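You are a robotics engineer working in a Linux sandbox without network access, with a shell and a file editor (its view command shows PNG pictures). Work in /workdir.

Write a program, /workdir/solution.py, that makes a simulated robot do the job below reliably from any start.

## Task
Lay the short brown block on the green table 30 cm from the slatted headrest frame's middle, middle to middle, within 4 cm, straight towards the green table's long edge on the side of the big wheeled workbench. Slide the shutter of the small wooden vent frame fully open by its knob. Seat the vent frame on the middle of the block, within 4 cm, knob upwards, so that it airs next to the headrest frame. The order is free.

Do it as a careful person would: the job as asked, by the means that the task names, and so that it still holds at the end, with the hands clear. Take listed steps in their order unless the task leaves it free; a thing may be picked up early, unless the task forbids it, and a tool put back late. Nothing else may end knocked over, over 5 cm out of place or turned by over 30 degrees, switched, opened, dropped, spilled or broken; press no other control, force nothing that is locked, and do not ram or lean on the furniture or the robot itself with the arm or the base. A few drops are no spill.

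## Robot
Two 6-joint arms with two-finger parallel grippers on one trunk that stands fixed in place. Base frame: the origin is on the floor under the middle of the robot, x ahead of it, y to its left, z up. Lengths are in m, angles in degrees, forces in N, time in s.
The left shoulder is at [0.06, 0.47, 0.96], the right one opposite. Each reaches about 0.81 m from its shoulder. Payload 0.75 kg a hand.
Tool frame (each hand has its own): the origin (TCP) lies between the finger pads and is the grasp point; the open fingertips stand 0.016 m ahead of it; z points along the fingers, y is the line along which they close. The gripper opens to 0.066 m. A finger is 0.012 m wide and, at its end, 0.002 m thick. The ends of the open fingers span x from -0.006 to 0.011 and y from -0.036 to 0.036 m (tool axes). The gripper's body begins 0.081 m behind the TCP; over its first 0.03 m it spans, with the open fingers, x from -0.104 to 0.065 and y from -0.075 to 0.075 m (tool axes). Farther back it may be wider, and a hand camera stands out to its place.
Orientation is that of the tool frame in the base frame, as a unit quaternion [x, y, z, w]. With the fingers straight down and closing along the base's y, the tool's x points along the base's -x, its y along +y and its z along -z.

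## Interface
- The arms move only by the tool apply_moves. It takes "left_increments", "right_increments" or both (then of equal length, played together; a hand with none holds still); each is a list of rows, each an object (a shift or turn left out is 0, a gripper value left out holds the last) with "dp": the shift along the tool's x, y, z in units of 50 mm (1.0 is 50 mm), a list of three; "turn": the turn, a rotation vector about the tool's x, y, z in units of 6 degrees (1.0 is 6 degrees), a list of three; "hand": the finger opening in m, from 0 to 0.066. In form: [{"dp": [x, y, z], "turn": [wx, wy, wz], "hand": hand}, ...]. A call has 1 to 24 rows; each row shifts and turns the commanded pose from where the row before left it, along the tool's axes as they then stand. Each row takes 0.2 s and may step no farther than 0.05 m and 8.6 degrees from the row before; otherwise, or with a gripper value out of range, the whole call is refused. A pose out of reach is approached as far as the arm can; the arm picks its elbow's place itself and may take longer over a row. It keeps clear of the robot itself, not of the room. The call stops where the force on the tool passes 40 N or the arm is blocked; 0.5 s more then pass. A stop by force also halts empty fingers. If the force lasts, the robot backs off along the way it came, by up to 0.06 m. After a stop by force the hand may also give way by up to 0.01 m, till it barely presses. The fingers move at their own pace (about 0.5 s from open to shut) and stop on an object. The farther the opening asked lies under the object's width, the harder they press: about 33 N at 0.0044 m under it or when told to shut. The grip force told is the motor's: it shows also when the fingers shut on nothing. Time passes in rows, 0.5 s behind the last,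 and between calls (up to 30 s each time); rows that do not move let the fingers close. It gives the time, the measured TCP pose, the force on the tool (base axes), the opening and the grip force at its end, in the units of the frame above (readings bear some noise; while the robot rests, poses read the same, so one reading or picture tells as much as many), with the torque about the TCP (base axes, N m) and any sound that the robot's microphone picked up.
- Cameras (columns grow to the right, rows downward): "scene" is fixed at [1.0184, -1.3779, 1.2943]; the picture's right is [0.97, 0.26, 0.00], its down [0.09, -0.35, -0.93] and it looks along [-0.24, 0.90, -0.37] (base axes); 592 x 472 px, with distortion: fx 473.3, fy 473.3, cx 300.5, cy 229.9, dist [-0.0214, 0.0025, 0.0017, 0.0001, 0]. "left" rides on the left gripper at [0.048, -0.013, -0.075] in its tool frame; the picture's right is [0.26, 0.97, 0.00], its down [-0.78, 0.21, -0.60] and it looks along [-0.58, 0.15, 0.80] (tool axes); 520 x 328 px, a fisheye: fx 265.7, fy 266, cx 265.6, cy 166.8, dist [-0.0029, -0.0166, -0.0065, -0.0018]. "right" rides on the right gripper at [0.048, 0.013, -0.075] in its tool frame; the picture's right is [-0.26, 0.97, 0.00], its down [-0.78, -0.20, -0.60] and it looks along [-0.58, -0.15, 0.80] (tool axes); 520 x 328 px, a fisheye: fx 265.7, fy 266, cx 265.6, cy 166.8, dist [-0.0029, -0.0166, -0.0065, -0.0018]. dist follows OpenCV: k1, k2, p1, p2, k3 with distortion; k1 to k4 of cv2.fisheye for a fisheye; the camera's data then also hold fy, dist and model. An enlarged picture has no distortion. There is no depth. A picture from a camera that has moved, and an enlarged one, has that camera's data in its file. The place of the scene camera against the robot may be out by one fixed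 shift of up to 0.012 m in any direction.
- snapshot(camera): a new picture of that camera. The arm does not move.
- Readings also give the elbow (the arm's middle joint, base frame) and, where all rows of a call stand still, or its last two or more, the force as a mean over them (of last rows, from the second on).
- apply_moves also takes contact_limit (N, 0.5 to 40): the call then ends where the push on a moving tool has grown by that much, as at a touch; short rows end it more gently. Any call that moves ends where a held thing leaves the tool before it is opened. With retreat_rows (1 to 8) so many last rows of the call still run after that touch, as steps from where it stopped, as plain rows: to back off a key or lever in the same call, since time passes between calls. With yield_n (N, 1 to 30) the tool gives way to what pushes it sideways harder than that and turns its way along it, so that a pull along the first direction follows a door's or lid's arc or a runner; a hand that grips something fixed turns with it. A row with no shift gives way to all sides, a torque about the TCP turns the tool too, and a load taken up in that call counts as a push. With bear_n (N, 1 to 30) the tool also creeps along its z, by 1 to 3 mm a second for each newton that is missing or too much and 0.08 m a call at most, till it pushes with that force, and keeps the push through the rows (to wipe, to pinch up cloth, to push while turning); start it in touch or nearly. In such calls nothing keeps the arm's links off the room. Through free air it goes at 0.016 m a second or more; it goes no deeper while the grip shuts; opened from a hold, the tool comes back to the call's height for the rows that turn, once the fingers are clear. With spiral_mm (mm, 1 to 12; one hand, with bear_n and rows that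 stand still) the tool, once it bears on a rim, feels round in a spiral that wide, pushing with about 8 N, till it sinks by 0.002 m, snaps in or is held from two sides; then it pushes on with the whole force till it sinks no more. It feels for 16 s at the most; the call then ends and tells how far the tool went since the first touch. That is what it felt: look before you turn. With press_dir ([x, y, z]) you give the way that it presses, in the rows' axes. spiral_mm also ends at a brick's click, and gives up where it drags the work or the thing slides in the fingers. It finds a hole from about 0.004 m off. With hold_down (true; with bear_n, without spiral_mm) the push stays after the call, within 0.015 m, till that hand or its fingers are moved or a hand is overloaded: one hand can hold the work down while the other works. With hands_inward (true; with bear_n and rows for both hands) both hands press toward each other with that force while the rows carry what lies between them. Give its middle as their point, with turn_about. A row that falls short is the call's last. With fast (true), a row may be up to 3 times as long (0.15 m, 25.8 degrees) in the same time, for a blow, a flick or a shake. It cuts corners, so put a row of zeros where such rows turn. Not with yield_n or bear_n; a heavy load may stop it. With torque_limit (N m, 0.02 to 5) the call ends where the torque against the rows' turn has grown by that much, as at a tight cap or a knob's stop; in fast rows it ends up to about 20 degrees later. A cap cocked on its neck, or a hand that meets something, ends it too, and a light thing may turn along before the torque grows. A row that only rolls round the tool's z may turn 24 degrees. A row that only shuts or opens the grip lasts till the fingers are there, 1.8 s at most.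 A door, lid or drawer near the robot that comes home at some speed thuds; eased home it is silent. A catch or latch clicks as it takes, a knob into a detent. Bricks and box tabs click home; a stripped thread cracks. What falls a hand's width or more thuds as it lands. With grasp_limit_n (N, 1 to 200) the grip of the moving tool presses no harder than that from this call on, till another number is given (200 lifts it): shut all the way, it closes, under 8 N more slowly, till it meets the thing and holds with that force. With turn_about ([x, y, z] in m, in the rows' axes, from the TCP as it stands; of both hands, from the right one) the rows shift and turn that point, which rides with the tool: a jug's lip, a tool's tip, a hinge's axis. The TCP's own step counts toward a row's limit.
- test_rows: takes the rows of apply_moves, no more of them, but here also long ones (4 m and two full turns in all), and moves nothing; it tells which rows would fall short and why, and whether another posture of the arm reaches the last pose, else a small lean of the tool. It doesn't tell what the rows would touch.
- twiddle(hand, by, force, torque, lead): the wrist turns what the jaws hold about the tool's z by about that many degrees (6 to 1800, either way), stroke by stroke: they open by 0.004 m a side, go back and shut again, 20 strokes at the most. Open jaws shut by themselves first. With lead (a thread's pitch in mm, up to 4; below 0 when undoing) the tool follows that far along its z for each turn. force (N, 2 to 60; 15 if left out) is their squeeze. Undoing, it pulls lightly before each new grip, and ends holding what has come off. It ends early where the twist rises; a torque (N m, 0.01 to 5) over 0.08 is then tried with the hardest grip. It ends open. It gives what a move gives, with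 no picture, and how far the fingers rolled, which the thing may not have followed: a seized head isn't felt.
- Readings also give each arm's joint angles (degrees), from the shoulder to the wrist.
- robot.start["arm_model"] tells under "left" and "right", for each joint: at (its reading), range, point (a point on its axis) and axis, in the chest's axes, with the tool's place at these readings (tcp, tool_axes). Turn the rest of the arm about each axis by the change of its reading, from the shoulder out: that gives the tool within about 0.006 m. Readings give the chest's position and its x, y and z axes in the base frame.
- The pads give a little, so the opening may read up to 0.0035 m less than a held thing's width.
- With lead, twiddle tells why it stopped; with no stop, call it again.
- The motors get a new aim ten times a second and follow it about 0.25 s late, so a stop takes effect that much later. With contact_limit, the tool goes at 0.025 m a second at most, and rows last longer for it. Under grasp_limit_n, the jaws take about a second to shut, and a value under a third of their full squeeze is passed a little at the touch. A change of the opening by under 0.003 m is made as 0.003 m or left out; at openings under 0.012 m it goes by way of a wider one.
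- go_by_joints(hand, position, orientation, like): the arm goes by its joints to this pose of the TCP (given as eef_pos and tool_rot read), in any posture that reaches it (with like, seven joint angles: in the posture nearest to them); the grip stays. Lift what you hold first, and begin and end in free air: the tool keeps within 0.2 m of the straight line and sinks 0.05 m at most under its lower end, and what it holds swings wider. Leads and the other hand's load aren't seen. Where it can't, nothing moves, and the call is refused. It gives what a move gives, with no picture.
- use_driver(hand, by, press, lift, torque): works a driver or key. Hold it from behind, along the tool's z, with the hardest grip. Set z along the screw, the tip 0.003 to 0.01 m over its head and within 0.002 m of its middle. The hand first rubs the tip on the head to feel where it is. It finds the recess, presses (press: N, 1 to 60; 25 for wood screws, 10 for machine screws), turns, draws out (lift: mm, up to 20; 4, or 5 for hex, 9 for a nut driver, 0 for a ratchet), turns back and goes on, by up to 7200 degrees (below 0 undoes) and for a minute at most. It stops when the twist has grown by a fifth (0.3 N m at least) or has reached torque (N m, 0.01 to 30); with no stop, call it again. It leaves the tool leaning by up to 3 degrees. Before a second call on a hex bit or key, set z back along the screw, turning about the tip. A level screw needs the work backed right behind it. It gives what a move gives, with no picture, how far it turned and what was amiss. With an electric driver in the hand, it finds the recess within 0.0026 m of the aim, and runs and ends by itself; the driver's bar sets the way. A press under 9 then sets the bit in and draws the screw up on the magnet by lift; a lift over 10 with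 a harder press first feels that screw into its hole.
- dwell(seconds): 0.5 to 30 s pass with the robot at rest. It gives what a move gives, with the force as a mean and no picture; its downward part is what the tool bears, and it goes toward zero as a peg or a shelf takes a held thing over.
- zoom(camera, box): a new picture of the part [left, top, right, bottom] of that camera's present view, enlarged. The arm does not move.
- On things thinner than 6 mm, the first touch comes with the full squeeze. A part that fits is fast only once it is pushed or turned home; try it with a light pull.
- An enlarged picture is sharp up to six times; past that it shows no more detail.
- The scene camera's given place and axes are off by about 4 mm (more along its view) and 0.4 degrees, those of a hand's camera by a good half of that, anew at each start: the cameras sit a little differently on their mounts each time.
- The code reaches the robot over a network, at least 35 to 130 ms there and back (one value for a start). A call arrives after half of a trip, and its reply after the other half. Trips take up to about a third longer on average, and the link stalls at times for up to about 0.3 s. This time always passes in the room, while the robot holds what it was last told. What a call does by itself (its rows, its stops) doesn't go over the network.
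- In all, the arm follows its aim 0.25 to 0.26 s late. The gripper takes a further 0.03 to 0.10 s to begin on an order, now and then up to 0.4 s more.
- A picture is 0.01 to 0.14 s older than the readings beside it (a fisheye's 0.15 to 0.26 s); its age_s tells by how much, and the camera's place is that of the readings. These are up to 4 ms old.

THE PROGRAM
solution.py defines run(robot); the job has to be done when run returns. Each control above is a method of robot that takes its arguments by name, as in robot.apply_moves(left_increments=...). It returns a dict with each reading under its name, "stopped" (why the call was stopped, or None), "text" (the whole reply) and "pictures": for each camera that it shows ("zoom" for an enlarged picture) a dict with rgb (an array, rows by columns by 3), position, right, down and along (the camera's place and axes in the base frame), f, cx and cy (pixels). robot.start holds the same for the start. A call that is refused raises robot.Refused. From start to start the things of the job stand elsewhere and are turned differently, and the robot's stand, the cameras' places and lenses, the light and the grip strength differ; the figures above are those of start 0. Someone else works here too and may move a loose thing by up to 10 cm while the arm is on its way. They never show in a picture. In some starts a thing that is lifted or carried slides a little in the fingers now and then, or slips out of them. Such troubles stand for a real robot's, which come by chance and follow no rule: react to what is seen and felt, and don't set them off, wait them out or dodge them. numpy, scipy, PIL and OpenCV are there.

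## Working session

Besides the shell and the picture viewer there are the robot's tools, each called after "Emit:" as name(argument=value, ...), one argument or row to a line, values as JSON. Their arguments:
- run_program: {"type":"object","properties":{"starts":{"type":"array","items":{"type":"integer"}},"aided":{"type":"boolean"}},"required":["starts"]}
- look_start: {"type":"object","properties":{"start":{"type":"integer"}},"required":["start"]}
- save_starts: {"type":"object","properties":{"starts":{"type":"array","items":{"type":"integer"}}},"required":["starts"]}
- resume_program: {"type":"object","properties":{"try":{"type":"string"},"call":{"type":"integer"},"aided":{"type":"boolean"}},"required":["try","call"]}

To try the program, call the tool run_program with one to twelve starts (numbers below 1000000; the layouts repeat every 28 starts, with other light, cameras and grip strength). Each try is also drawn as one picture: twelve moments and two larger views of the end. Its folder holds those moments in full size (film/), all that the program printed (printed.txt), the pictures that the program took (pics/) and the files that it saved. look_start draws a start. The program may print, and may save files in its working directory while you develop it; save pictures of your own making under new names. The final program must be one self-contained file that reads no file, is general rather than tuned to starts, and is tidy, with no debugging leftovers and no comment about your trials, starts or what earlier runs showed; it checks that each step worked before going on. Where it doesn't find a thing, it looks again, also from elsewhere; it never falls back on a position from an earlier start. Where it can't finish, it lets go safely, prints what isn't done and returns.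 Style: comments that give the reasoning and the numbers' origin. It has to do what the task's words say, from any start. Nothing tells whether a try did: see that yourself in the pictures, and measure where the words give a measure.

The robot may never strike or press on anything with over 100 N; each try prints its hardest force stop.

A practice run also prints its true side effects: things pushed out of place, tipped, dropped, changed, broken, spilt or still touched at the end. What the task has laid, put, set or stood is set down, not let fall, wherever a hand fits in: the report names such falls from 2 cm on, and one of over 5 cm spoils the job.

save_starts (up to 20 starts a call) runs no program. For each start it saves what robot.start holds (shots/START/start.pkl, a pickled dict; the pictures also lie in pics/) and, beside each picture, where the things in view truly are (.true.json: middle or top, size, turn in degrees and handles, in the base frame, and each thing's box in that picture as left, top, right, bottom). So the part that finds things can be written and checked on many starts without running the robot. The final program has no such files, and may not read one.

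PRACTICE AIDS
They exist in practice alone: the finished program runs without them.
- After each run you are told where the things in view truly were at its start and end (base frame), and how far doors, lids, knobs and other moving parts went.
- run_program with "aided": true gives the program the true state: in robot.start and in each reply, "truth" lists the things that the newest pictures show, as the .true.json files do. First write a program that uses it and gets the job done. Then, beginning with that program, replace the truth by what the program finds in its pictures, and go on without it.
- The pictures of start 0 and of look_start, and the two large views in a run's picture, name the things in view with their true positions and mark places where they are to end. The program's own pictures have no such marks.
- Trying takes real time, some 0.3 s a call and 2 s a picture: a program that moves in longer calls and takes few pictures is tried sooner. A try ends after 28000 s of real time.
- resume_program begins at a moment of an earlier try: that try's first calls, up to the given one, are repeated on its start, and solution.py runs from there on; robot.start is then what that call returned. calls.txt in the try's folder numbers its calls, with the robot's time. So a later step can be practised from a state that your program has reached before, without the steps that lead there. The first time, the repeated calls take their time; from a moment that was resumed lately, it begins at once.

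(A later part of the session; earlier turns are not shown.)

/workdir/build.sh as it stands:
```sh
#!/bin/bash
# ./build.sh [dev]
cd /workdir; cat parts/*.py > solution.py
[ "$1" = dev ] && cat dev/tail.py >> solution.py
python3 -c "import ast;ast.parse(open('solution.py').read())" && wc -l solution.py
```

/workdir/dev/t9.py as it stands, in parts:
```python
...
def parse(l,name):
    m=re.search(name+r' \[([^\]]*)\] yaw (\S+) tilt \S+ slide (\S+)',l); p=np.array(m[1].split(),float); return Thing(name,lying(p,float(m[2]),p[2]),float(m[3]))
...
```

```bash
cd /workdir && cat parts/40_sight.py
```

```text
# ---------------------------------------------------------- finding things

GOOD = 0.75     # the least quality of a fit that is believed
LEVEL = 3.5     # degrees: a vent that leans on the block does so by 5.5 at least
NAMES = ("headrest", "vent", "block")   # large to small, so that none is taken for part of another
SLIDES = np.linspace(0, TRAVEL, 6)


def all_yaws(name):
    return np.arange(0, 360 if name == "vent" else 180, 9)


def examine(view, guess, reach, yaws, slides, others, pivot=None, lean=0.5):
    """The best fit of a thing near the guess. Each 45 degrees of yaw get a try."""
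    best = Thing(guess.name, guess.pose, guess.slide)
    for some in np.array_split(yaws, int(np.ptp(yaws) // 45) + 1):
        for rough in islice(rough_matches(view, guess, reach, some, slides, others), 1):
            thing = fit(view, rough, rough.pose.pos if pivot is None else pivot, lean, 0.01, others)
            best = max(best, thing, key=lambda t: t.quality)
    return best


def examine_near(view, expected, reach, others, pivot=None, lean=0.5):
    """The best fit of a thing that lies about as expected."""
    thing = fit(view, expected, expected.pose.pos if pivot is None else pivot, lean, 0.01, others)
    if thing.support > 0.9 and thing.shown > 0.12:
        return thing
    yaws = expected.pose.yaw + np.arange(-20, 21, 5)
    slides = SLIDES if expected.name == "vent" else [0.0]
    other = examine(view, expected, reach, yaws, slides, others, pivot, lean)
    return other if other.quality > thing.quality + 0.05 and other.support > thing.support else thing


def floor_of(thing):
    """The height that a thing rests on: the table's or, for a vent that lies level and high enough, the block's."""
    raised = thing.pose.tilt < LEVEL and thing.pose.pos[2] > (TABLE_Z + BLOCK_TOP) / 2
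    return BLOCK_TOP if thing.name == "vent" and raised else TABLE_Z


def hovering(thing):
    """How far a thing seems to lie above that. A fit that is right has it within 5 mm."""
    leans = thing.name == "vent" and thing.pose.tilt > LEVEL
    return (thing.corners()[:, 2].min() if leans else thing.pose.pos[2]) - floor_of(thing)


def lowered(thing, by, eye):
    """Lower along the line of sight, which a picture tells far better than the distance."""
    ray = thing.pose.pos - eye
    return thing.at(thing.pose.shifted(-by * ray / ray[2]))


def at_rest(thing, eye):
    """The thing put on its floor. That is about twice as good a guide to its distance as its size is."""
    thing = lowered(thing, 2 / 3 * hovering(thing), eye)
    if thing.name == "vent" and thing.pose.tilt > LEVEL:
        return thing
    return thing.at(lying(thing.pose.pos, thing.pose.yaw, floor_of(thing)))


def examine_anyhow(view, expected, others, pivot=None, lean=0.5):
    """As examine_near, but a vent may have slipped or tipped. It lies on the table or the block,
    or leans on the block's 25 mm by up to 20 degrees sideways and 10 lengthwise."""
    eye, fits = view.camera.pos, [examine_near(view, expected, 0.12, others, pivot, lean)]
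    if expected.name != "vent" or (fits[0].support > 0.85 and abs(hovering(fits[0])) < 0.006):
        return fits[0]
    midway = expected.at(lying(expected.pose.pos, expected.pose.yaw, (TABLE_Z + BLOCK_TOP) / 2))
    rough = rough_matches(view, midway, 0.1, expected.pose.yaw + np.arange(-30, 31, 5), [expected.slide], others)
    ways = [(0, 0, BLOCK_TOP), *product((-7, 0, 7), (-18, -9, 0, 9, 18), [TABLE_Z])]
    for guess, (pitch, roll, floor) in product([midway, *islice(rough, 1)], ways):
        thing = guess.at(guess.pose * Pose(rot=turn("yx", [pitch, roll])))
        thing = lowered(thing, thing.corners()[:, 2].min() - floor, eye)
        for _ in range(2):
            thing = lowered(thing, hovering(thing), eye)
            thing = fit(view, thing, thing.pose.pos, 4.0, 0.01, others)
        fits.append(thing)
    # Of fits that suit the picture alike, the one that hovers least is the likeliest.
    return max(fits, key=lambda thing: thing.quality - abs(hovering(thing)) / 0.05)


def bears_out(seen, expected):
    """A glimpse is enough for a thing that shows just where it should be."""
    return seen.quality > GOOD or (seen.support > 0.65 and seen.shown > 0.25
                                   and apart(seen.pose.pos, expected.pose.pos) < 0.015)


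def convincing(seen):
    """A hand's camera close to a thing may see one end alone; so little has to fit all the better."""
    return seen.shown > 0.12 and seen.support > (GOOD if seen.shown > 0.25 else 0.9)


class Sight:
    """Keeps track of the things, with the scene camera and at need with a hand's."""

    def __init__(self, robot, arms):
        self.robot, self.arms = robot, arms
        self.things, self.boards = {}, None
        self.height_error = 0.0     # of the scene camera
        self.whole = View(robot.start["pictures"]["scene"])

    @property
    def chest(self):
        return Thing("chest", Pose(np.mean([arm.offset for arm in self.arms], 0) * [1, 1, 0]))

    def others(self, name):
        return [self.chest] + [thing for thing in self.things.values() if thing.name != name]

    def scene_view(self, picture):
        view = View(picture)
        view.camera = view.camera.shifted(-self.height_error * UP)
        return view

    def look_round(self):
        self.whole = self.scene_view(self.robot.snapshot(camera="scene")["pictures"]["scene"])

    def close_up(self, thing):
        """An enlarged scene picture of 0.46 m round a thing, or of the border next to it."""
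        view = self.whole
        width = 0.46 * view.focal[0] / np.linalg.norm(thing.pose.pos - view.camera.pos)
        half = view.size / 2 * np.clip(width / view.size[0], 1 / 6, 1)
        middle = np.clip(view.project(thing.pose.pos), half, view.size - half)
        box = [int(value) for value in (*(middle - half), *(middle + half))]
        return self.scene_view(self.robot.zoom(camera="scene", box=box)["pictures"]["zoom"])

    def scene_fit(self, name):
        """A thing by the scene camera: where it was expected, else anywhere in reach."""
        expected, others = self.things.get(name), self.others(name)
        if expected:
            thing = examine_anyhow(self.close_up(expected), expected, others)
            if bears_out(thing, expected):
                return thing
        # Shut, the vent looks much like an open one turned round: keep to the slide known.
        slides = [expected.slide if expected else 0.0]
        self.look_round()
        anywhere = Thing(name, lying((0.45, 0.0), 0.0))
        for guess in islice(rough_matches(self.whole, anywhere, 0.9, all_yaws(name), slides, others), 4):
            thing = examine(self.close_up(guess), guess, 0.08, all_yaws(name), slides, others)
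            if thing.quality > GOOD:
                return thing
        return None

    def hover_over(self, place, arms):
        """Bring the camera of the handiest of the arms over a place. Returns that arm, or None."""
        options = []
        for arm, tilt, height in product(arms, range(-40, 51, 10), (0.17, 0.24)):
            rot = hand_rot(bearing(place - SHOULDER[arm.side]), tilt)
            # The camera sees best what lies a little beyond the fingers' line.
            tool = Pose(place, rot) * Pose([0.08, 0, -height / np.cos(np.radians(tilt))])
            if clearance(obstacles_of([self.chest]), tool(HAND_POINTS)).min() > 0.04:
                options.append((arm.strain(tool) + abs(tilt) / 50 - height, arm, tool))
        cost, arm, tool = min(options, key=lambda option: option[0], default=(np.inf, None, None))
        if cost == np.inf:
            return None
        self.rest(but=arm)
        arm.swing(arm.joints_at(tool), OPEN)
        return arm

    def look_from_above(self, expected):
        """A thing by a hand's camera right above it, where the wrist's errors matter least."""
        arm = self.hover_over(expected.pose.pos, self.arms)
        if arm is None:
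            return None
        view = arm.view()
        thing = examine_anyhow(view, expected, self.others(expected.name), arm.tool.pos, 2.0)
        return at_rest(thing, view.camera.pos) if thing.support > GOOD and thing.shown > 0.35 else None

    def hand_fit(self, name):
        """A thing by a hand's camera: where it was expected, else all over the work area."""
        expected = self.things.get(name)
        thing = expected and self.look_from_above(expected)
        places = [expected.pose.pos] if expected else []
        places += [self.boards([x, y, 0]) for x in (-0.27, -0.12, -0.42) for y in (-0.3, 0.3, 0, -0.55, 0.55)]
        for place in places:
            arm = None if thing else self.hover_over(place, self.arms)
            if arm:
                guess = examine(arm.view(), Thing(name, lying(place, 0.0)), 0.24, all_yaws(name),
                                [expected.slide if expected else 0.0], self.others(name), arm.tool.pos, 3.0)
                if guess.support > GOOD and guess.shown > 0.25:
                    thing = self.look_from_above(guess.at(lying(guess.pose.pos, guess.pose.yaw)))
        return thing

    def rest(self, but=None):
        for arm in self.arms:
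            if arm is not but:
                arm.go_to_rest()

    def first_look(self):
        """Find what the scene camera shows. All of it lies on the table, which tells
        how far that camera's height is out."""
        for name in NAMES:
            thing = self.scene_fit(name)
            if thing:
                self.things[name] = thing
        error = np.median([thing.pose.pos[2] - TABLE_Z for thing in self.things.values()] or [0.0])
        self.height_error += error
        self.look_round()
        self.things = {name: at_rest(thing.at(thing.pose.shifted(-error * UP)), self.whole.camera.pos)
                       for name, thing in self.things.items()}
        self.boards = find_boards(self.whole)

    def align_arms(self):
        """Let each hand look at the thing nearest to it, so that plans count with its errors."""
        for arm in self.arms:
            for thing in sorted(self.things.values(), key=lambda t: apart(t.pose.pos, SHOULDER[arm.side])):
                if self.hover_over(thing.pose.pos, [arm]) and self.meet(arm, thing, 0.045, 3.0):
                    break

    def survey(self):
        """Find all things anew, with the arms out of the way. Returns the names of those not found."""
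        missing = []
        for name in NAMES:
            self.rest()
            if name == "block" and self.block_is_covered():
                self.was_moved(name, 0.15)
                continue
            thing = self.scene_fit(name)
            thing = at_rest(thing, self.whole.camera.pos) if thing else self.hand_fit(name)
            if thing:
                self.things[name] = thing
            else:
                missing.append(name)
        return missing

    def block_is_covered(self):
        """The vent hides a block that it lies on, but by its height shows that it is there."""
        vent, block = self.things.get("vent"), self.things.get("block")
        return (vent and block and vent.pose.pos[2] > TABLE_Z
                and apart(vent.pose.pos, block.pose.pos) < 0.15)

    def was_moved(self, name, shown):
        """Whether the scene camera shows that share of a thing, and elsewhere than it was."""
        expected = self.things[name]
        seen = examine_near(self.close_up(expected), expected, 0.12, self.others(name))
        seen = at_rest(seen, self.whole.camera.pos)
        if seen.support < 0.85 or seen.shown < shown or apart(seen.pose.pos, expected.pose.pos) < 0.015:
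            return False
        self.things[name] = seen
        return True

    def meet(self, arm, thing, limit, lean):
        """Look at a thing with the hand's camera and set the arm's frame by it.
        False if it isn't within `limit` of where it should be: then it was moved."""
        seen = examine_near(arm.view(), thing, 0.05, self.others(thing.name), arm.tool.pos, lean)
        tool = thing.pose * seen.pose.inverse() * arm.tool
        twist = np.linalg.norm(arm.read.error_to(tool)[3:])
        # The readings are out by up to 8 degrees, so twice that is a false fit.
        if not convincing(seen) or np.linalg.norm(tool.pos - arm.tool.pos) > limit or twist > 15:
            return False
        thing.slide = seen.slide
        arm.learn(tool)
        for other in self.arms:     # the scene camera's error is common to both arms
            if not other.bias.any():
                other.offset = tool.pos - arm.read.pos
        return True
```

```bash
cd /workdir && cat parts/50_job.py; cat dev/tail.py; cat dev/lg.sh; cat dev/summ.py
```

```text
# ----------------------------------------------------------------- the job

LAY, SLIDE, SEAT = "lay the block", "open the shutter", "seat the vent"
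SPACING = 0.30      # from the headrest's middle to the block's
NEAR = 0.022        # of the 4 cm allowed, the rest is kept for errors of measurement
GRIPPED = {"block": (0.054, 0.0625), "vent": (0.016, 0.026)}    # the openings read on them
OPENING = {"block": OPEN, "vent": 0.05}     # the knob leaves room, the vent's rails less


def trouble(what):
    print(f"Trouble: {what}.")
    return False


def opening_way(thing):
    """Whatever pushes on the knob of an open shutter has to push it this way, or it would close."""
    return thing.pose.rot[:, 0] * (thing.slide > TRAVEL / 2)


class Job:
    def __init__(self, robot):
        self.arms = [Arm(robot, "left"), Arm(robot, "right")]
        self.sight = Sight(robot, self.arms)
        self.table = self.area = None
        self.undone, self.misses = [LAY, SLIDE, SEAT], 0

    def thing(self, name):
        return self.sight.things[name]

    def note_table(self):
        """The workbench stands on the left as one looks along the table from the work
        area to the boards. The boards lie within 3 degrees of the table's axis; a
        headrest that lies like them is square to the table and gives it more exactly."""
        boards = self.sight.boards
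        skew = wrap(self.thing("headrest").pose.yaw - boards.yaw, 90)
        self.table = lying(boards.pos, boards.yaw + (skew if abs(skew) < 4 else 0))
        # Between things that lie on the table there is table, to put things down on.
        corners = self.table.inverse()(np.vstack([thing.corners() for thing in self.sight.things.values()]))
        self.area = corners.min(0)[:2], corners.max(0)[:2]

    @property
    def goal(self):
        return self.thing("headrest").pose.pos + SPACING * self.table.rot[:, 1]

    def review(self):
        """Note the steps of the task that don't hold, by the last survey."""
        block, vent = self.thing("block"), self.thing("vent")
        seated = vent.pose.pos[2] == BLOCK_TOP and apart(vent.pose.pos, block.pose.pos) < NEAR + 0.006
        done = {LAY: apart(block.pose.pos, self.goal) < NEAR, SLIDE: vent.slide > TRAVEL - 0.0035, SEAT: seated}
        self.undone = [step for step, holds in done.items() if not holds]

    # -- choosing the next move

    def planner(self, thing, kind=Carrying, ignoring="block"):
        """The vent is lifted over the block; all else is in a thing's way."""
        others = [other for other in self.sight.others(thing.name) if kind.drags and other.name == "block"
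                  or other.name != ignoring]
        return kind(self.arms, thing, obstacles_of(others + [Thing("boards", self.sight.boards)]))

    def stops(self, thing, turnings, keep_free):
        """Poses all over the work area in which a thing can be left for the while."""
        low, high = self.area
        places = self.table([(x, y, 0) for x in np.arange(low[0], high[0], 0.03)
                             for y in np.arange(low[1], high[1], 0.03)])
        spots = stacked([lying(place, thing.pose.yaw + turning) for place in places
                         for turning in turnings if apart(place, thing.pose.pos) > 0.04])
        soles = spots[:, None](sole_points(thing.name))
        within = self.table.inverse()(soles)[..., :2]
        fits = ((within > low - 0.01) & (within < high + 0.01)).all((1, 2))
        if thing.name == "vent":
            blocks = [self.thing("block")] + [Thing("block", pose) for pose in keep_free]
            fits &= clearance(obstacles_of(blocks), soles).min(-1) > 0.035
        return spots[fits]

    def seating_cost(self, yaw):
        """How awkward it is to bring the open vent to the goal at this yaw."""
        vent = Thing("vent", lying(self.goal, yaw, BLOCK_TOP), TRAVEL)
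        holding = self.planner(vent).best(stacked([vent.pose]), np.zeros(1))[0] / 2
        return min(holding + (wrap(yaw - self.thing("vent").pose.yaw) / 100) ** 2, 3)

    def goals(self, name):
        """The poses in which a thing may end, and their costs."""
        block, found = self.thing("block").pose, []
        if name == "block":
            # It should lie so that the vent goes along it.
            for yaw in block.yaw + np.arange(0, 180, 15):
                seating = min(self.seating_cost(yaw), self.seating_cost(yaw + 180))
                found += [(lying(self.goal, yaw + flip), seating) for flip in (0, 180)]
        else:
            # Open, the vent's weight lies 25 mm toward the knob. Along the block that is
            # well borne; the more it lies across, the more it is set back for that.
            middle = self.goal if LAY in self.undone else block.pos
            for turning in range(0, 360, 15):
                across, yaw = abs(heading(turning)[1]), block.yaw + turning
                found.append((lying(middle - 0.016 * across * heading(yaw), yaw, BLOCK_TOP), 2.5 * across ** 2))
        # For the sake of reach or room, either may be put 12 mm aside.
        found += [(pose.shifted(0.012 * heading(way)), cost + 1.2) for pose, cost in found for way in range(0, 360, 60)]
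        poses, costs = zip(*found)
        return stacked(poses), np.array(costs) - min(costs)

    def plan_stop(self, thing, goals, ignoring="block", keep_free=()):
        """The best way to a stop from which the thing can go on to its goals. A stop
        with no such way on costs 14: it is a last resort, to try again from there."""
        options = [(np.inf, None)]
        for kind, turnings in ((Carrying, range(0, 360, 30)), (Dragging, [0])):
            stops = self.stops(thing, turnings, keep_free)
            if not len(stops.pos):
                continue
            onward = np.minimum(self.planner(thing).onward(stops, *goals) + 1.5, 14)
            for _ in range(4):
                cost, plan = self.planner(thing, kind, ignoring).best(stops, onward)
                if plan is None:
                    break
                # That estimate knows nothing of obstacles, so the way on is planned in full.
                stop = plan.route[-1]
                off = np.linalg.norm(stops.pos - stop.pos, axis=-1) + np.abs(wrap(stops.yaw - stop.yaw))
                full = min(self.planner(thing.at(stop), Carrying, ignoring).best(*goals)[0] + 1.5, 14)
                options.append((cost - onward[off.argmin()] + full, plan))
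                if full < 14 or onward[off.argmin()] == 14:
                    break
                onward[off < 0.05] = 14
        return min(options, key=lambda option: option[0])

    def plan_move(self, thing, ignoring="block"):
        """Straight to the goal, or by way of a stop where that is much easier or the only way."""
        goals = self.goals(thing.name)
        options = [self.planner(thing, Carrying, ignoring).best(*goals)]
        if options[0][0] > 3:
            options.append(self.plan_stop(thing, goals, ignoring))
        if options[0][0] > 3 and thing.name == "block":
            # Dragging is inexact, so it takes the block all the way only where little else does.
            straight = stacked([lying(self.goal, thing.pose.yaw)])
            options.append(self.planner(thing, Dragging, ignoring).best(straight, np.array([10.0])))
        return min(options, key=lambda option: option[0])[1]

    def step(self):
        """Do the next thing that is needed. False if there is no way to."""
        block, vent, undone, keep_free = self.thing("block"), self.thing("vent"), self.undone, []
        if LAY in undone:
            plan = None if self.sight.block_is_covered() else self.plan_move(block)
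            if plan:
                return self.shift(block, plan)
            plan = self.plan_move(block, ignoring="vent")
            if plan:        # so the vent is in the way
                keep_free = along(plan.route, 0.05, 30) + [lying(self.goal, plan.route[-1].yaw)]
            elif SLIDE not in undone:
                return False
        if undone == [SEAT]:
            return self.shift(vent, self.plan_move(vent))
        # Pressing on its knob would tip a vent that lies across the block or askew.
        lengthwise = SEAT not in undone and abs(wrap(vent.pose.yaw - block.pose.yaw, 180)) < 25
        if not keep_free and (vent.pose.pos[2] == TABLE_Z or lengthwise):
            plan = self.planner(vent).sliding()
            if plan:
                return self.open_shutter(vent, plan)
        return self.shift(vent, self.plan_stop(vent, self.goals("vent"), keep_free=keep_free)[1])

    # -- moves

    def approach(self, thing, plan):
        """Bring the open hand down to its grip, looking again as it comes nearer."""
        arm = plan.arm

        def above(height):
            return raised(plan.tool(thing.pose), height)

        self.sight.rest(but=arm)
        arm.swing(arm.joints_at(above(0.11)), OPEN)
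        # Scene camera and arm disagree by up to 2 cm; a miss again and again may be more of that.
        met = self.sight.meet(arm, thing, 0.025 + 0.01 * self.misses, 3.0)
        self.misses = 0 if met else self.misses + 1
        if not met:
            return trouble(f"the {thing.name} is not where it was seen")
        if arm.strain(plan.tool(stacked(plan.route)), 0.1).max() == np.inf:
            return trouble(f"the {thing.name} lies farther off than it seemed")
        # The block leaves the fingers 3 mm on each side.
        spare = 0.0012 if thing.name == "block" and not plan.drags else 0.004
        for height in (0.06, 0.038, 0.029) + (CLEAR,) * 4:
            if not arm.settle(above(height), spare + (height - CLEAR) / 4 + 0.001):
                return trouble(f"the hand can't get over the {thing.name}")
            if not self.sight.meet(arm, thing, 0.018, 1.0):
                return trouble(f"the {thing.name} is not where it was seen")
            error = (above(height).inverse() * arm.tool).pos
            if height < 0.03 and abs(error[1]) < spare and np.linalg.norm(error) < 0.004:
                break
        if plan.drags or OPENING[thing.name] < OPEN:
            arm.fingers(0.0 if plan.drags else OPENING[thing.name])
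        for _ in range(2):
            arm.move(above(0.0), step=0.007)
            short = arm.tool.pos[2] - above(0.0).pos[2]
            if not 0.002 < short < 0.012:
                break
        return short < 0.012 or trouble(f"the fingers landed on the {thing.name}")

    def holds(self, arm, thing):
        low, high = GRIPPED[thing.name]
        return low < arm.gap < high

    def take(self, thing, plan):
        """Grip the thing or, to drag it, stand on it. False where that failed."""
        taken = self.approach(thing, plan)
        if taken and not plan.drags:
            plan.arm.fingers(0.0)
            taken = self.holds(plan.arm, thing) or trouble(f"the fingers didn't get the {thing.name}")
        if not taken:
            plan.arm.failures.append(plan.arm.joints_at(plan.tool(thing.pose)))
        return taken

    def withdraw(self, arm, thing):
        """Take any push off the tool, open the fingers and go straight up."""
        held = self.holds(arm, thing)
        arm.move(arm.tool.shifted(0.004 * held * opening_way(thing)), step=0.01, pressing=True)
        if held:
            arm.fingers(OPENING[thing.name])
        tool = arm.tool
        arm.move(tool.shifted(0.035 * UP), step=0.009)
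        arm.move(raised(tool, 0.1))

    def shift(self, thing, plan):
        if plan is None:
            return False
        print(f"{'Dragging' if plan.drags else 'Carrying'} the {thing.name} with the {plan.arm.side} hand.")
        if self.take(thing, plan):
            (self.drag if plan.drags else self.carry)(thing, plan)
        self.withdraw(plan.arm, thing)
        return True

    def drag(self, thing, plan):
        # Some 8 N are enough for the tips to take it along.
        depth = plan.arm.bear_down(plan.tool(thing.pose), 0.012, 0.007, 8)
        tools = [plan.tool(pose).shifted(-depth * UP) for pose in along(plan.route, 0.02, 10)]
        plan.arm.move(*tools, step=0.01, pressing=True)
        thing.pose = plan.route[-1]

    def held_pose(self, arm, thing, held):
        """The thing in the tool's frame, seen anew: it may have sagged or slid."""
        seen = fit(arm.view(), thing.at(arm.tool * held), arm.tool.pos, 4.0, 0.005, self.sight.others(thing.name))
        return arm.tool.inverse() * seen.pose if convincing(seen) else held

    def flight(self, thing, route):
        """The route in steps of 2 cm, just above the table and, near the block, above that."""
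        poses = stacked([lying(pose.pos, pose.yaw) for pose in along(route, 0.02, 7)])
        room = clearance(obstacles_of([self.thing("block")]), poses[:, None](sole_points(thing.name)))[:, 0]
        floors = np.where((room < 0.06) & (thing.name == "vent"), BLOCK_TOP, TABLE_Z)
        return [lying(pose.pos, pose.yaw, floor + LIFT) for pose, floor in zip(poses, floors)]

    def carry(self, thing, plan):
        """Lift the gripped thing a little, take it along the route and set it down."""
        arm, end = plan.arm, plan.route[-1]
        gripped = held = arm.tool.inverse() * thing.pose
        thing.doubt = 0.012     # the arm's frame drifts by that much over a long way

        def tool_at(pose):
            """The tool pose that puts the thing there, making up for a sag of up to 6 degrees."""
            sag = np.linalg.norm(turn_vector(held.rot @ gripped.rot.T))
            rot = pose.rot @ gripped.toward(held, min(1, 6 / (sag + 1e-6))).rot.T
            corners = thing.at(Pose(rot=rot) * held).corners()
            return Pose([*(pose.pos - rot @ held.pos)[:2], pose.pos[2] - corners[:, 2].min()], rot)

        # The way goes in short stages: after each the grip is checked and the height made good.
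        flight, passed, going = self.flight(thing, plan.route), [], True
        flight[0] = flight[0].shifted(0.008 * opening_way(thing))   # taking up the load, the hand sways by 4 mm
        while going and len(passed) < len(flight):
            stage = flight[len(passed):][:4 if passed else 1]
            going = arm.move(*map(tool_at, stage), step=0.012) and self.holds(arm, thing)
            if going:
                held = self.held_pose(arm, thing, held)
                going = arm.settle(tool_at(stage[-1]), 0.004, 0.012) and self.holds(arm, thing)
            thing.pose = arm.tool * held
            if going and end.pos[2] == BLOCK_TOP and self.sight.was_moved("block", 0.4):
                going = trouble("the block was moved")
            passed += stage if going else []
        thing.pose = lying(thing.pose.pos, thing.pose.yaw)
        if not self.holds(arm, thing):
            trouble(f"the {thing.name} slipped out of the fingers")
            return
        if not going:
            # Back by 4 cm at least, to where there is bare table under it or to where it came from.
            trouble(f"the {thing.name} is taken back and set down")
            back = self.flight(thing, [thing.pose, *passed[::-1], plan.route[0]])
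            free = next((k for k, pose in enumerate(back) if k > 1 and pose.pos[2] < BLOCK_TOP), None)
            end = lying(back[free].pos, back[free].yaw) if free else plan.route[0]
            arm.move(*map(tool_at, back[:free]), step=0.012)
        # From 6 mm above, down to a touch of some 5 N. Pressing, the arm gives way outward:
        # where that would close the shutter, the hand comes in on a slant.
        way, tool = opening_way(thing), tool_at(end)
        slant = way * max(way @ unit((SHOULDER[arm.side] - end.pos) * [1, 1, 0]), 0)
        start = tool.shifted(0.006 * (UP - slant))
        arm.move(start, step=0.006)
        arm.bear_down(start, 0.036, 0.004, 5, 0.7 * slant, tool.pos[2] + 0.004)
        thing.pose = end

    def open_shutter(self, vent, plan):
        arm = plan.arm
        print(f"Opening the shutter with the {arm.side} hand.")
        if self.take(vent, plan):
            # The frame would slide sooner than its shutter, unless pressed on the table
            # with about 14 N. At the stop it does come along, which shows that it is reached.
            start, axis = arm.tool, vent.pose.rot[:, 0]
            pressed = start.shifted(-arm.bear_down(start, 0.015, 0.013, 12) * UP)
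            wanted = TRAVEL - vent.slide + 0.005
            for beyond in (0.0, 0.007, 0.014, 0.021):
                going = arm.move(pressed.shifted((wanted + beyond) * axis), step=0.008, pressing=True)
                gone = (arm.tool.pos - start.pos) @ axis
                if gone > wanted or not going or not self.holds(arm, vent):
                    break
            slide = min(vent.slide + gone, TRAVEL)
            vent.pose, vent.slide = vent.pose.shifted((vent.slide + gone - slide) * axis), slide
        self.withdraw(arm, vent)
        return True

    def do(self):
        """Look, do what is next needed, and look again."""
        sight = self.sight
        sight.rest()
        for _ in range(3):
            if sight.boards is None:
                sight.first_look()
        if sight.boards is None:
            return trouble("the table's boards don't show, so its direction is unknown")
        sight.align_arms()
        for moves_left in range(18, -1, -1):    # three to five moves do it; the others are for mishaps
            missing = sight.survey() and sight.survey()
            if missing:
                return trouble(f"the {missing[0]} can't be found")
            if self.table is None:
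                self.note_table()
            self.review()
            if not self.undone or not moves_left:
                break
            if not self.step():
                return trouble("no way of going on is within reach")
        return not self.undone


def run(robot):
    job = Job(robot)
    try:
        job.do()
        job.sight.rest()
    except robot.Refused as refusal:    # all rows are within the limits, so it was an empty hand's way to rest
        trouble(refusal)
    print("Not done: " + ", ".join(job.undone) + "." if job.undone else "The job is done.")


# ======== DEV TAIL ========
import time as _time, pickle as _pickle, traceback as _tb
np.set_printoptions(precision=4, suppress=True, linewidth=220)
_run, _LOG, _PICS, _T = run, [], [], {"t": 0, "truth": {}}
_print = print
def L(*a): _LOG.append("%6.1f " % _T["t"] + " ".join(str(x) for x in a))
def print(*a):
    L("PRINT", *a); _print("%.0f" % _T["t"], *a)
_NM = {'seasoned sample': 'block', 'sliding vent': 'vent', 'cabin headrest': 'headrest'}
class _Proxy:
    def __init__(s, r):
        s.r, s.start, s.Refused = r, r.start, r.Refused; s.note(r.start); s.n = 0
    def note(s, rep):
        _T["t"] = rep.get("t", _T["t"])
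        for x in rep.get("truth") or []:
            if x["name"] in _NM and "centre" in x: _T["truth"][_NM[x["name"]]] = x
            if x["name"] == "second vent shutter": _T["slide"] = x.get("now")
    def __getattr__(s, name):
        def call(**kw):
            rep = getattr(s.r, name)(**kw); s.note(rep); s.n += 1; _T["n"] = s.n
            if name == "apply_moves":
                side = "left" if "left_increments" in kw else "right"
                extra = [l for l in rep["text"].split("\n") if l and not l.startswith(("left", "right", "chest", "t:", "stops so far"))]
                L("   #%d" % s.n, side[0], len(kw[side + "_increments"]), "rows", rep[side + "_eef_pos"], "F", rep[side + "_force"], "gap", rep[side + "_finger_gap"], rep["stopped"] or "", extra or "")
            else:
                L("   #%d" % s.n, name, kw)
            return rep
        return call
def _tr(name):
    x = _T["truth"].get(name)
    return "" if not x else "TRUE %s yaw %s tilt %s %s" % (x["centre"], x.get("yaw"), x.get("tilt"), _T.get("slide") if name == "vent" else "")
def _th(t):
    return "None" if t is None else "%s %s yaw %.1f tilt %.1f slide %.4f sup %.2f shown %.2f" % (t.name, t.pose.pos, t.pose.yaw, t.pose.tilt, t.slide, t.support, t.shown)
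def _wrap(cls, name, after):
    f = getattr(cls, name)
    def g(self, *a, **k):
        out = f(self, *a, **k); after(self, out, *a, **k); return out
    setattr(cls, name, g)
def _draw(view, thing, tag):
    im = np.ascontiguousarray(np.clip(view.rgb, 0, 255).astype(np.uint8)[:, :, ::-1])
    for u in view.project(thing.pose(outline(thing, view.camera.pos)[0])):
        if abs(u).max() < 3000: cv2.circle(im, (int(u[0] * 16), int(u[1] * 16)), 12, (0, 0, 255), -1, cv2.LINE_AA, 4)
    cv2.putText(im, "%s %.2f %.2f" % (tag, thing.support, thing.shown), (5, 18), 0, 0.55, (255, 0, 255), 2)
    _PICS.append((tag, cv2.imencode(".jpg", im)[1]))
_cv = convincing
def convincing(seen):
    out = _cv(seen)
    if not out: L("  unconvincing", _th(seen))
    return out
_en = examine_near
def examine_near(view, expected, *a, **k):
    t = _en(view, expected, *a, **k); L("  near", _th(t)); _draw(view, t, "#%d" % _T["n"]); return t
_wrap(Sight, "scene_fit", lambda s, out, name: L("scene_fit", name, _th(out), _tr(name)))
_wrap(Sight, "hand_fit", lambda s, out, name: (L("hand_fit", name, _th(out), _tr(name)), _print("hand_fit", name, out is not None)))
_wrap(Sight, "meet", lambda s, out, arm, thing, *a, **k: L("meet", out, "bias", arm.bias.round(1), "offset", (arm.offset * 1e3).round(1), "tool in thing", (thing.pose.inverse()(arm.tool.pos) * 1e3).round(1), _tr(thing.name)))
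_wrap(Arm, "settle", lambda s, out, target, *a: L("settle", out, "err", ((s.tool.pos - target.pos) * 1e3).round(1), turn_vector(s.tool.rot @ target.rot.T).round(1), "q", s.joints.round(0)))
_wrap(Job, "held_pose", lambda s, out, arm, thing, held: L("held", "same" if out is held else "", (out.pos * 1e3).round(1), "->", _th(thing.at(arm.tool * out)), _tr(thing.name)))
_wrap(Arm, "bear_down", lambda s, out, start, *a: L("bear_down depth %.0f" % (out * 1e3), "z - start %.1f" % ((s.tool.pos[2] - start.pos[2]) * 1e3), "push", s.push))
_wrap(Job, "note_table", lambda s, out: _print("goal", s.goal, "table %.1f boards %.1f" % (s.table.yaw, s.sight.boards.yaw)))
def _desc(self, th, plan):
    tools = plan.tool(stacked(plan.route)); g = th.pose.inverse() * tools[0]
    L('PLAN %s tilt %.0f at %s yaw %.0f via %d dyaw %.0f to %s q %s' % (plan.arm.side[0], np.degrees(np.arcsin(-g.rot[2, 0])), (g.pos * 1e3).round(), bearing(-g.rot[:, 0]), len(plan.route) - 2, wrap(plan.route[-1].yaw - plan.route[0].yaw), plan.route[-1].pos, plan.arm.joints_at(tools)[[0, -1]].round(0).tolist()))
_ap = Job.approach
def _approach(self, th, plan):
    _desc(self, th, plan); return _ap(self, th, plan)
Job.approach = _approach
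def run(robot):
    t0 = _time.process_time()
    try:
        _run(_Proxy(robot))
    except Exception:
        L(_tb.format_exc()); _print(_tb.format_exc()[-900:])
    finally:
        _print("calls", _T.get("n"), "cpu %.0f" % (_time.process_time() - t0))
        open("dev.log", "w").write("\n".join(_LOG) + "\n")
        _pickle.dump(_PICS, open("fits.pkl", "wb"))
#!/bin/bash
# lg.sh run start from to [grep -v pattern]
awk -v a=$3 -v b=$4 '$1+0>=a && $1+0<=b' /workdir/runs/$1_start$2/dev.log | grep -v "snapshot\|zoom" | grep -v "${5:-zzzz}" | cut -c1-${W:-200}
import pickle,json,glob,numpy as np,cv2,sys
ims=[]
for i in sorted(int(p.split('/')[1]) for p in glob.glob('shots/*')):
    s=pickle.load(open(f'shots/{i}/start.pkl','rb'))
    t=json.load(open(f'shots/{i}/pics/000_scene.true.json'))
    print('==',i,'L',s['left_eef_pos'],'R',s['right_eef_pos'],'chest',s['chest position'],'cam',s['pictures']['scene']['position'],s['pictures']['scene']['along'],s['pictures']['scene']['f'])
    for th in t['things']:
        print('   ',{k:v for k,v in th.items() if k not in('box','tilt','moves')})
```

```bash
cd /workdir && ./build.sh dev && cat dev/fault_drop.py >> solution.py && python3 -c "import ast;ast.parse(open('solution.py').read())" && tail -15 solution.py
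```

```text
1538 solution.py
        _print("calls", _T.get("n"), "cpu %.0f" % (_time.process_time() - t0))
        open("dev.log", "w").write("\n".join(_LOG) + "\n")
        _pickle.dump(_PICS, open("fits.pkl", "wb"))
# dev only: let go of the vent once, part way over the block, to practise the recovery
_hp, _F = Job.held_pose, {"done": False}
def _held(self, arm, thing, held):
    out = _hp(self, arm, thing, held)
    if thing.name == "vent" and not _F["done"]:
        pose = arm.tool * out
        room = clearance(obstacles_of([self.thing("block")]), lying(pose.pos, pose.yaw)(sole_points("vent")))[0]
        if room < -0.005:
            _F["done"] = True; print("TEST: letting go at", apart(pose.pos, self.goal))
            arm.fingers(0.05); arm.move(arm.tool.shifted(0.035 * UP)); arm.fingers(0.0); arm.settle = lambda *a: (delattr(arm, "settle"), False)[1]
    return out
Job.held_pose = _held
```

Emit:
run_program(
  starts=[2,27,9,13],
  aided=true,
)

```text
start 2: the program ran to its end; ended at 208 s after 166 calls; force stops 0; side effects: none; picture: runs/018_start2/film.png
truly, at the start (base frame, m): seasoned sample middle [0.622, 0.141, 0.712], turned -104.0 degrees; green steel table top [0.775, 0.424, 0.7], turned -90.0 degrees; second vent shutter middle [0.316, 0.008, 0.719], slid to 0.0 (shut 0.0, open 0.115); sliding vent middle [0.316, -0.05, 0.714], turned -90.0 degrees
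truly, at the end (base frame, m): seasoned sample middle [0.551, 0.039, 0.712], turned -79.0 degrees; green steel table top [0.775, 0.424, 0.7], turned -90.0 degrees; second vent shutter middle [0.552, -0.02, 0.744], slid to 0.115 (shut 0.0, open 0.115); sliding vent middle [0.555, 0.037, 0.739], turned -93.0 degrees
truly, parts that move: second vent shutter slides from 0 (shut) to 115 (open) mm: 0 at the start, 0 to 115 on the way, 115 at the end
goal [0.5572 0.0376 0.7   ] table 90.2 boards 89.5
28 Dragging the block with the left hand.
56 Carrying the block with the left hand.
95 Opening the shutter with the right hand.
131 Carrying the vent with the right hand.
154 TEST: letting go at 0.092876022240939
158 Trouble: the vent slipped out of the fingers.
166 Carrying the vent with the left hand.
208 The job is done.
calls 166 cpu 19

start 27: the program ran to its end; ended at 197 s after 146 calls; force stops 0; side effects: none; picture: runs/018_start27/film.png
truly, at the start (base frame, m): seasoned sample middle [0.614, -0.253, 0.712], turned 86.0 degrees; green steel table top [0.874, -0.225, 0.7], turned -180.0 degrees; second vent shutter middle [0.42, -0.087, 0.719], slid to 0.0 (shut 0.0, open 0.115); sliding vent middle [0.379, -0.046, 0.714], turned 135.0 degrees; cabin headrest middle [0.492, -0.593, 0.722], turned -180.0 degrees
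truly, at the end (base frame, m): seasoned sample middle [0.489, -0.296, 0.712], turned 86.0 degrees; green steel table top [0.874, -0.225, 0.7], turned -180.0 degrees; second vent shutter middle [0.494, -0.235, 0.744], slid to 0.114 (shut 0.0, open 0.115); sliding vent middle [0.49, -0.29, 0.739], turned 85.0 degrees
truly, parts that move: second vent shutter slides from 0 (shut) to 115 (open) mm: 0 at the start, 0 to 115 on the way, 114 at the end
goal [ 0.4701 -0.3018  0.7   ] table 0.2 boards 1.5
30 Carrying the block with the right hand.
68 Opening the shutter with the right hand.
108 Carrying the vent with the right hand.
132 TEST: letting go at 0.21128247687479995
137 Trouble: the vent slipped out of the fingers.
149 Carrying the vent with the right hand.
197 The job is done.
calls 146 cpu 20

start 9: the program ran to its end; ended at 147 s after 114 calls; force stops 0; side effects: none; picture: runs/018_start9/film.png
truly, at the start (base frame, m): seasoned sample middle [0.618, -0.172, 0.712], turned 4.0 degrees; second vent shutter middle [0.439, 0.056, 0.719], slid to 0.0 (shut 0.0, open 0.115); sliding vent middle [0.382, 0.066, 0.714], turned 171.0 degrees; cabin headrest middle [0.492, -0.466, 0.722], turned -180.0 degrees
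truly, at the end (base frame, m): seasoned sample middle [0.496, -0.17, 0.712], turned -11.0 degrees; green steel table top [0.874, -0.225, 0.7], turned -180.0 degrees; second vent shutter middle [0.447, -0.153, 0.744], slid to 0.115 (shut 0.0, open 0.115); sliding vent middle [0.503, -0.162, 0.739], turned 171.0 degrees
truly, parts that move: second vent shutter slides from 0 (shut) to 115 (open) mm: 0 at the start, 0 to 115 on the way, 115 at the end
goal [ 0.4866 -0.1583  0.7   ] table 0.0 boards 0.0
25 Carrying the block with the right hand.
63 Opening the shutter with the left hand.
98 Carrying the vent with the right hand.
129 TEST: letting go at 0.004541339945877884
133 Trouble: the vent slipped out of the fingers.
141 The job is done.
calls 114 cpu 19

start 13: the program ran to its end; ended at 202 s after 161 calls; force stops 0; side effects: none; picture: runs/018_start13/film.png
truly, at the start (base frame, m): seasoned sample middle [0.561, -0.148, 0.712], turned 70.0 degrees; green steel table top [0.874, -0.225, 0.7], turned 180.0 degrees; second vent shutter middle [0.432, 0.061, 0.719], slid to 0.0 (shut 0.0, open 0.115); sliding vent middle [0.382, 0.091, 0.714], turned 150.0 degrees; cabin headrest middle [0.467, -0.489, 0.722], turned 180.0 degrees
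truly, at the end (base frame, m): seasoned sample middle [0.471, -0.187, 0.712], turned 101.0 degrees; green steel table top [0.874, -0.225, 0.7], turned 180.0 degrees; second vent shutter middle [0.466, -0.133, 0.744], slid to 0.115 (shut 0.0, open 0.115); sliding vent middle [0.477, -0.189, 0.739], turned 101.0 degrees
truly, parts that move: second vent shutter slides from 0 (shut) to 115 (open) mm: 0 at the start, 0 to 115 on the way, 115 at the end
goal [ 0.4583 -0.1864  0.7   ] table 0.4 boards 1.0
25 Carrying the block with the right hand.
66 Opening the shutter with the left hand.
74 Trouble: the vent is not where it was seen.
83 Opening the shutter with the left hand.
120 Carrying the vent with the right hand.
144 TEST: letting go at 0.17207323871004493
148 Trouble: the vent slipped out of the fingers.
158 Carrying the vent with the right hand.
201 The job is done.
calls 161 cpu 20
```

```bash
cd /workdir && for s in 2 27 9 13; do echo == $s; grep -n "bear_down\|PRINT\|unconvincing" runs/018_start$s/dev.log | cut -c1-170; done
```

```text
== 2
32:  27.8 PRINT Dragging the block with the left hand.
58:  44.0 bear_down depth 9 z - start 0.2 push 11.9
73:  56.3 PRINT Carrying the block with the left hand.
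117:  85.6 bear_down depth 12 z - start -7.0 push 8.0
132:  95.3 PRINT Opening the shutter with the right hand.
161: 114.8 bear_down depth 15 z - start -1.0 push 18.4
179: 131.1 PRINT Carrying the vent with the right hand.
220: 153.6 PRINT TEST: letting go at 0.092876022240939
224: 157.6 PRINT Trouble: the vent slipped out of the fingers.
237: 165.5 PRINT Carrying the vent with the left hand.
263: 185.1   unconvincing vent [0.4451 0.0089 0.7252] yaw -90.4 tilt 2.5 slide 0.1146 sup 0.79 shown 0.19
271: 189.0   unconvincing vent [0.5232 0.0278 0.7524] yaw -91.8 tilt 1.1 slide 0.1143 sup 0.75 shown 0.22
280: 192.9   unconvincing vent [0.5566 0.0397 0.7391] yaw -92.1 tilt 1.3 slide 0.1144 sup 0.79 shown 0.23
290: 198.3 bear_down depth 12 z - start -5.0 push 5.9
304: 207.8 PRINT The job is done.
== 27
35:  30.5 PRINT Carrying the block with the right hand.
76:  58.3 bear_down depth 12 z - start -6.6 push 13.4
91:  68.2 PRINT Opening the shutter with the right hand.
120:  88.2 bear_down depth 15 z - start -0.3 push 19.3
139: 108.4 PRINT Carrying the vent with the right hand.
166: 128.1   unconvincing vent [ 0.3515 -0.0358  0.7252] yaw 136.2 tilt 1.9 slide 0.1144 sup 0.87 shown 0.17
174: 132.4   unconvincing vent [ 0.3921 -0.1048  0.7417] yaw 123.2 tilt 0.8 slide 0.1145 sup 0.88 shown 0.17
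176: 132.4 PRINT TEST: letting go at 0.21128247687479995
180: 137.0 PRINT Trouble: the vent slipped out of the fingers.
195: 149.0 PRINT Carrying the vent with the right hand.
222: 172.2   unconvincing vent [ 0.3878 -0.1024  0.7297] yaw 122.7 tilt 1.0 slide 0.1143 sup 0.88 shown 0.16
230: 176.3   unconvincing vent [ 0.4212 -0.1754  0.738 ] yaw 108.6 tilt 3.2 slide 0.1140 sup 0.88 shown 0.16
237: 179.4   unconvincing vent [ 0.4512 -0.2472  0.7363] yaw 95.3 tilt 3.5 slide 0.1141 sup 0.89 shown 0.15
244: 181.8   unconvincing vent [ 0.4759 -0.2996  0.7438] yaw 85.1 tilt 3.3 slide 0.1140 sup 0.89 shown 0.16
254: 187.6 bear_down depth 9 z - start -5.2 push 10.4
268: 196.8 PRINT The job is done.
== 9
32:  24.7 PRINT Carrying the block with the right hand.
74:  52.5 bear_down depth 12 z - start -6.9 push 9.1
89:  63.1 PRINT Opening the shutter with the left hand.
118:  82.5 bear_down depth 15 z - start -0.3 push 18.2
136:  98.3 PRINT Carrying the vent with the right hand.
190: 129.0 PRINT TEST: letting go at 0.004541339945877884
194: 133.3 PRINT Trouble: the vent slipped out of the fingers.
207: 141.2 PRINT The job is done.
== 13
32:  24.8 PRINT Carrying the block with the right hand.
77:  55.8 bear_down depth 12 z - start -6.8 push 11.6
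92:  66.0 PRINT Opening the shutter with the left hand.
107:  73.7   unconvincing vent [0.4159 0.0484 0.7   ] yaw 154.0 tilt 0.0 slide 0.1140 sup 0.24 shown 0.60
109:  73.7 PRINT Trouble: the vent is not where it was seen.
123:  83.2 PRINT Opening the shutter with the left hand.
152: 103.8 bear_down depth 15 z - start -0.9 push 20.1
171: 120.3 PRINT Carrying the vent with the right hand.
212: 144.3 PRINT TEST: letting go at 0.17207323871004493
216: 148.5 PRINT Trouble: the vent slipped out of the fingers.
230: 157.7 PRINT Carrying the vent with the right hand.
284: 192.4 bear_down depth 9 z - start -4.7 push 8.8
298: 201.4 PRINT The job is done.
```

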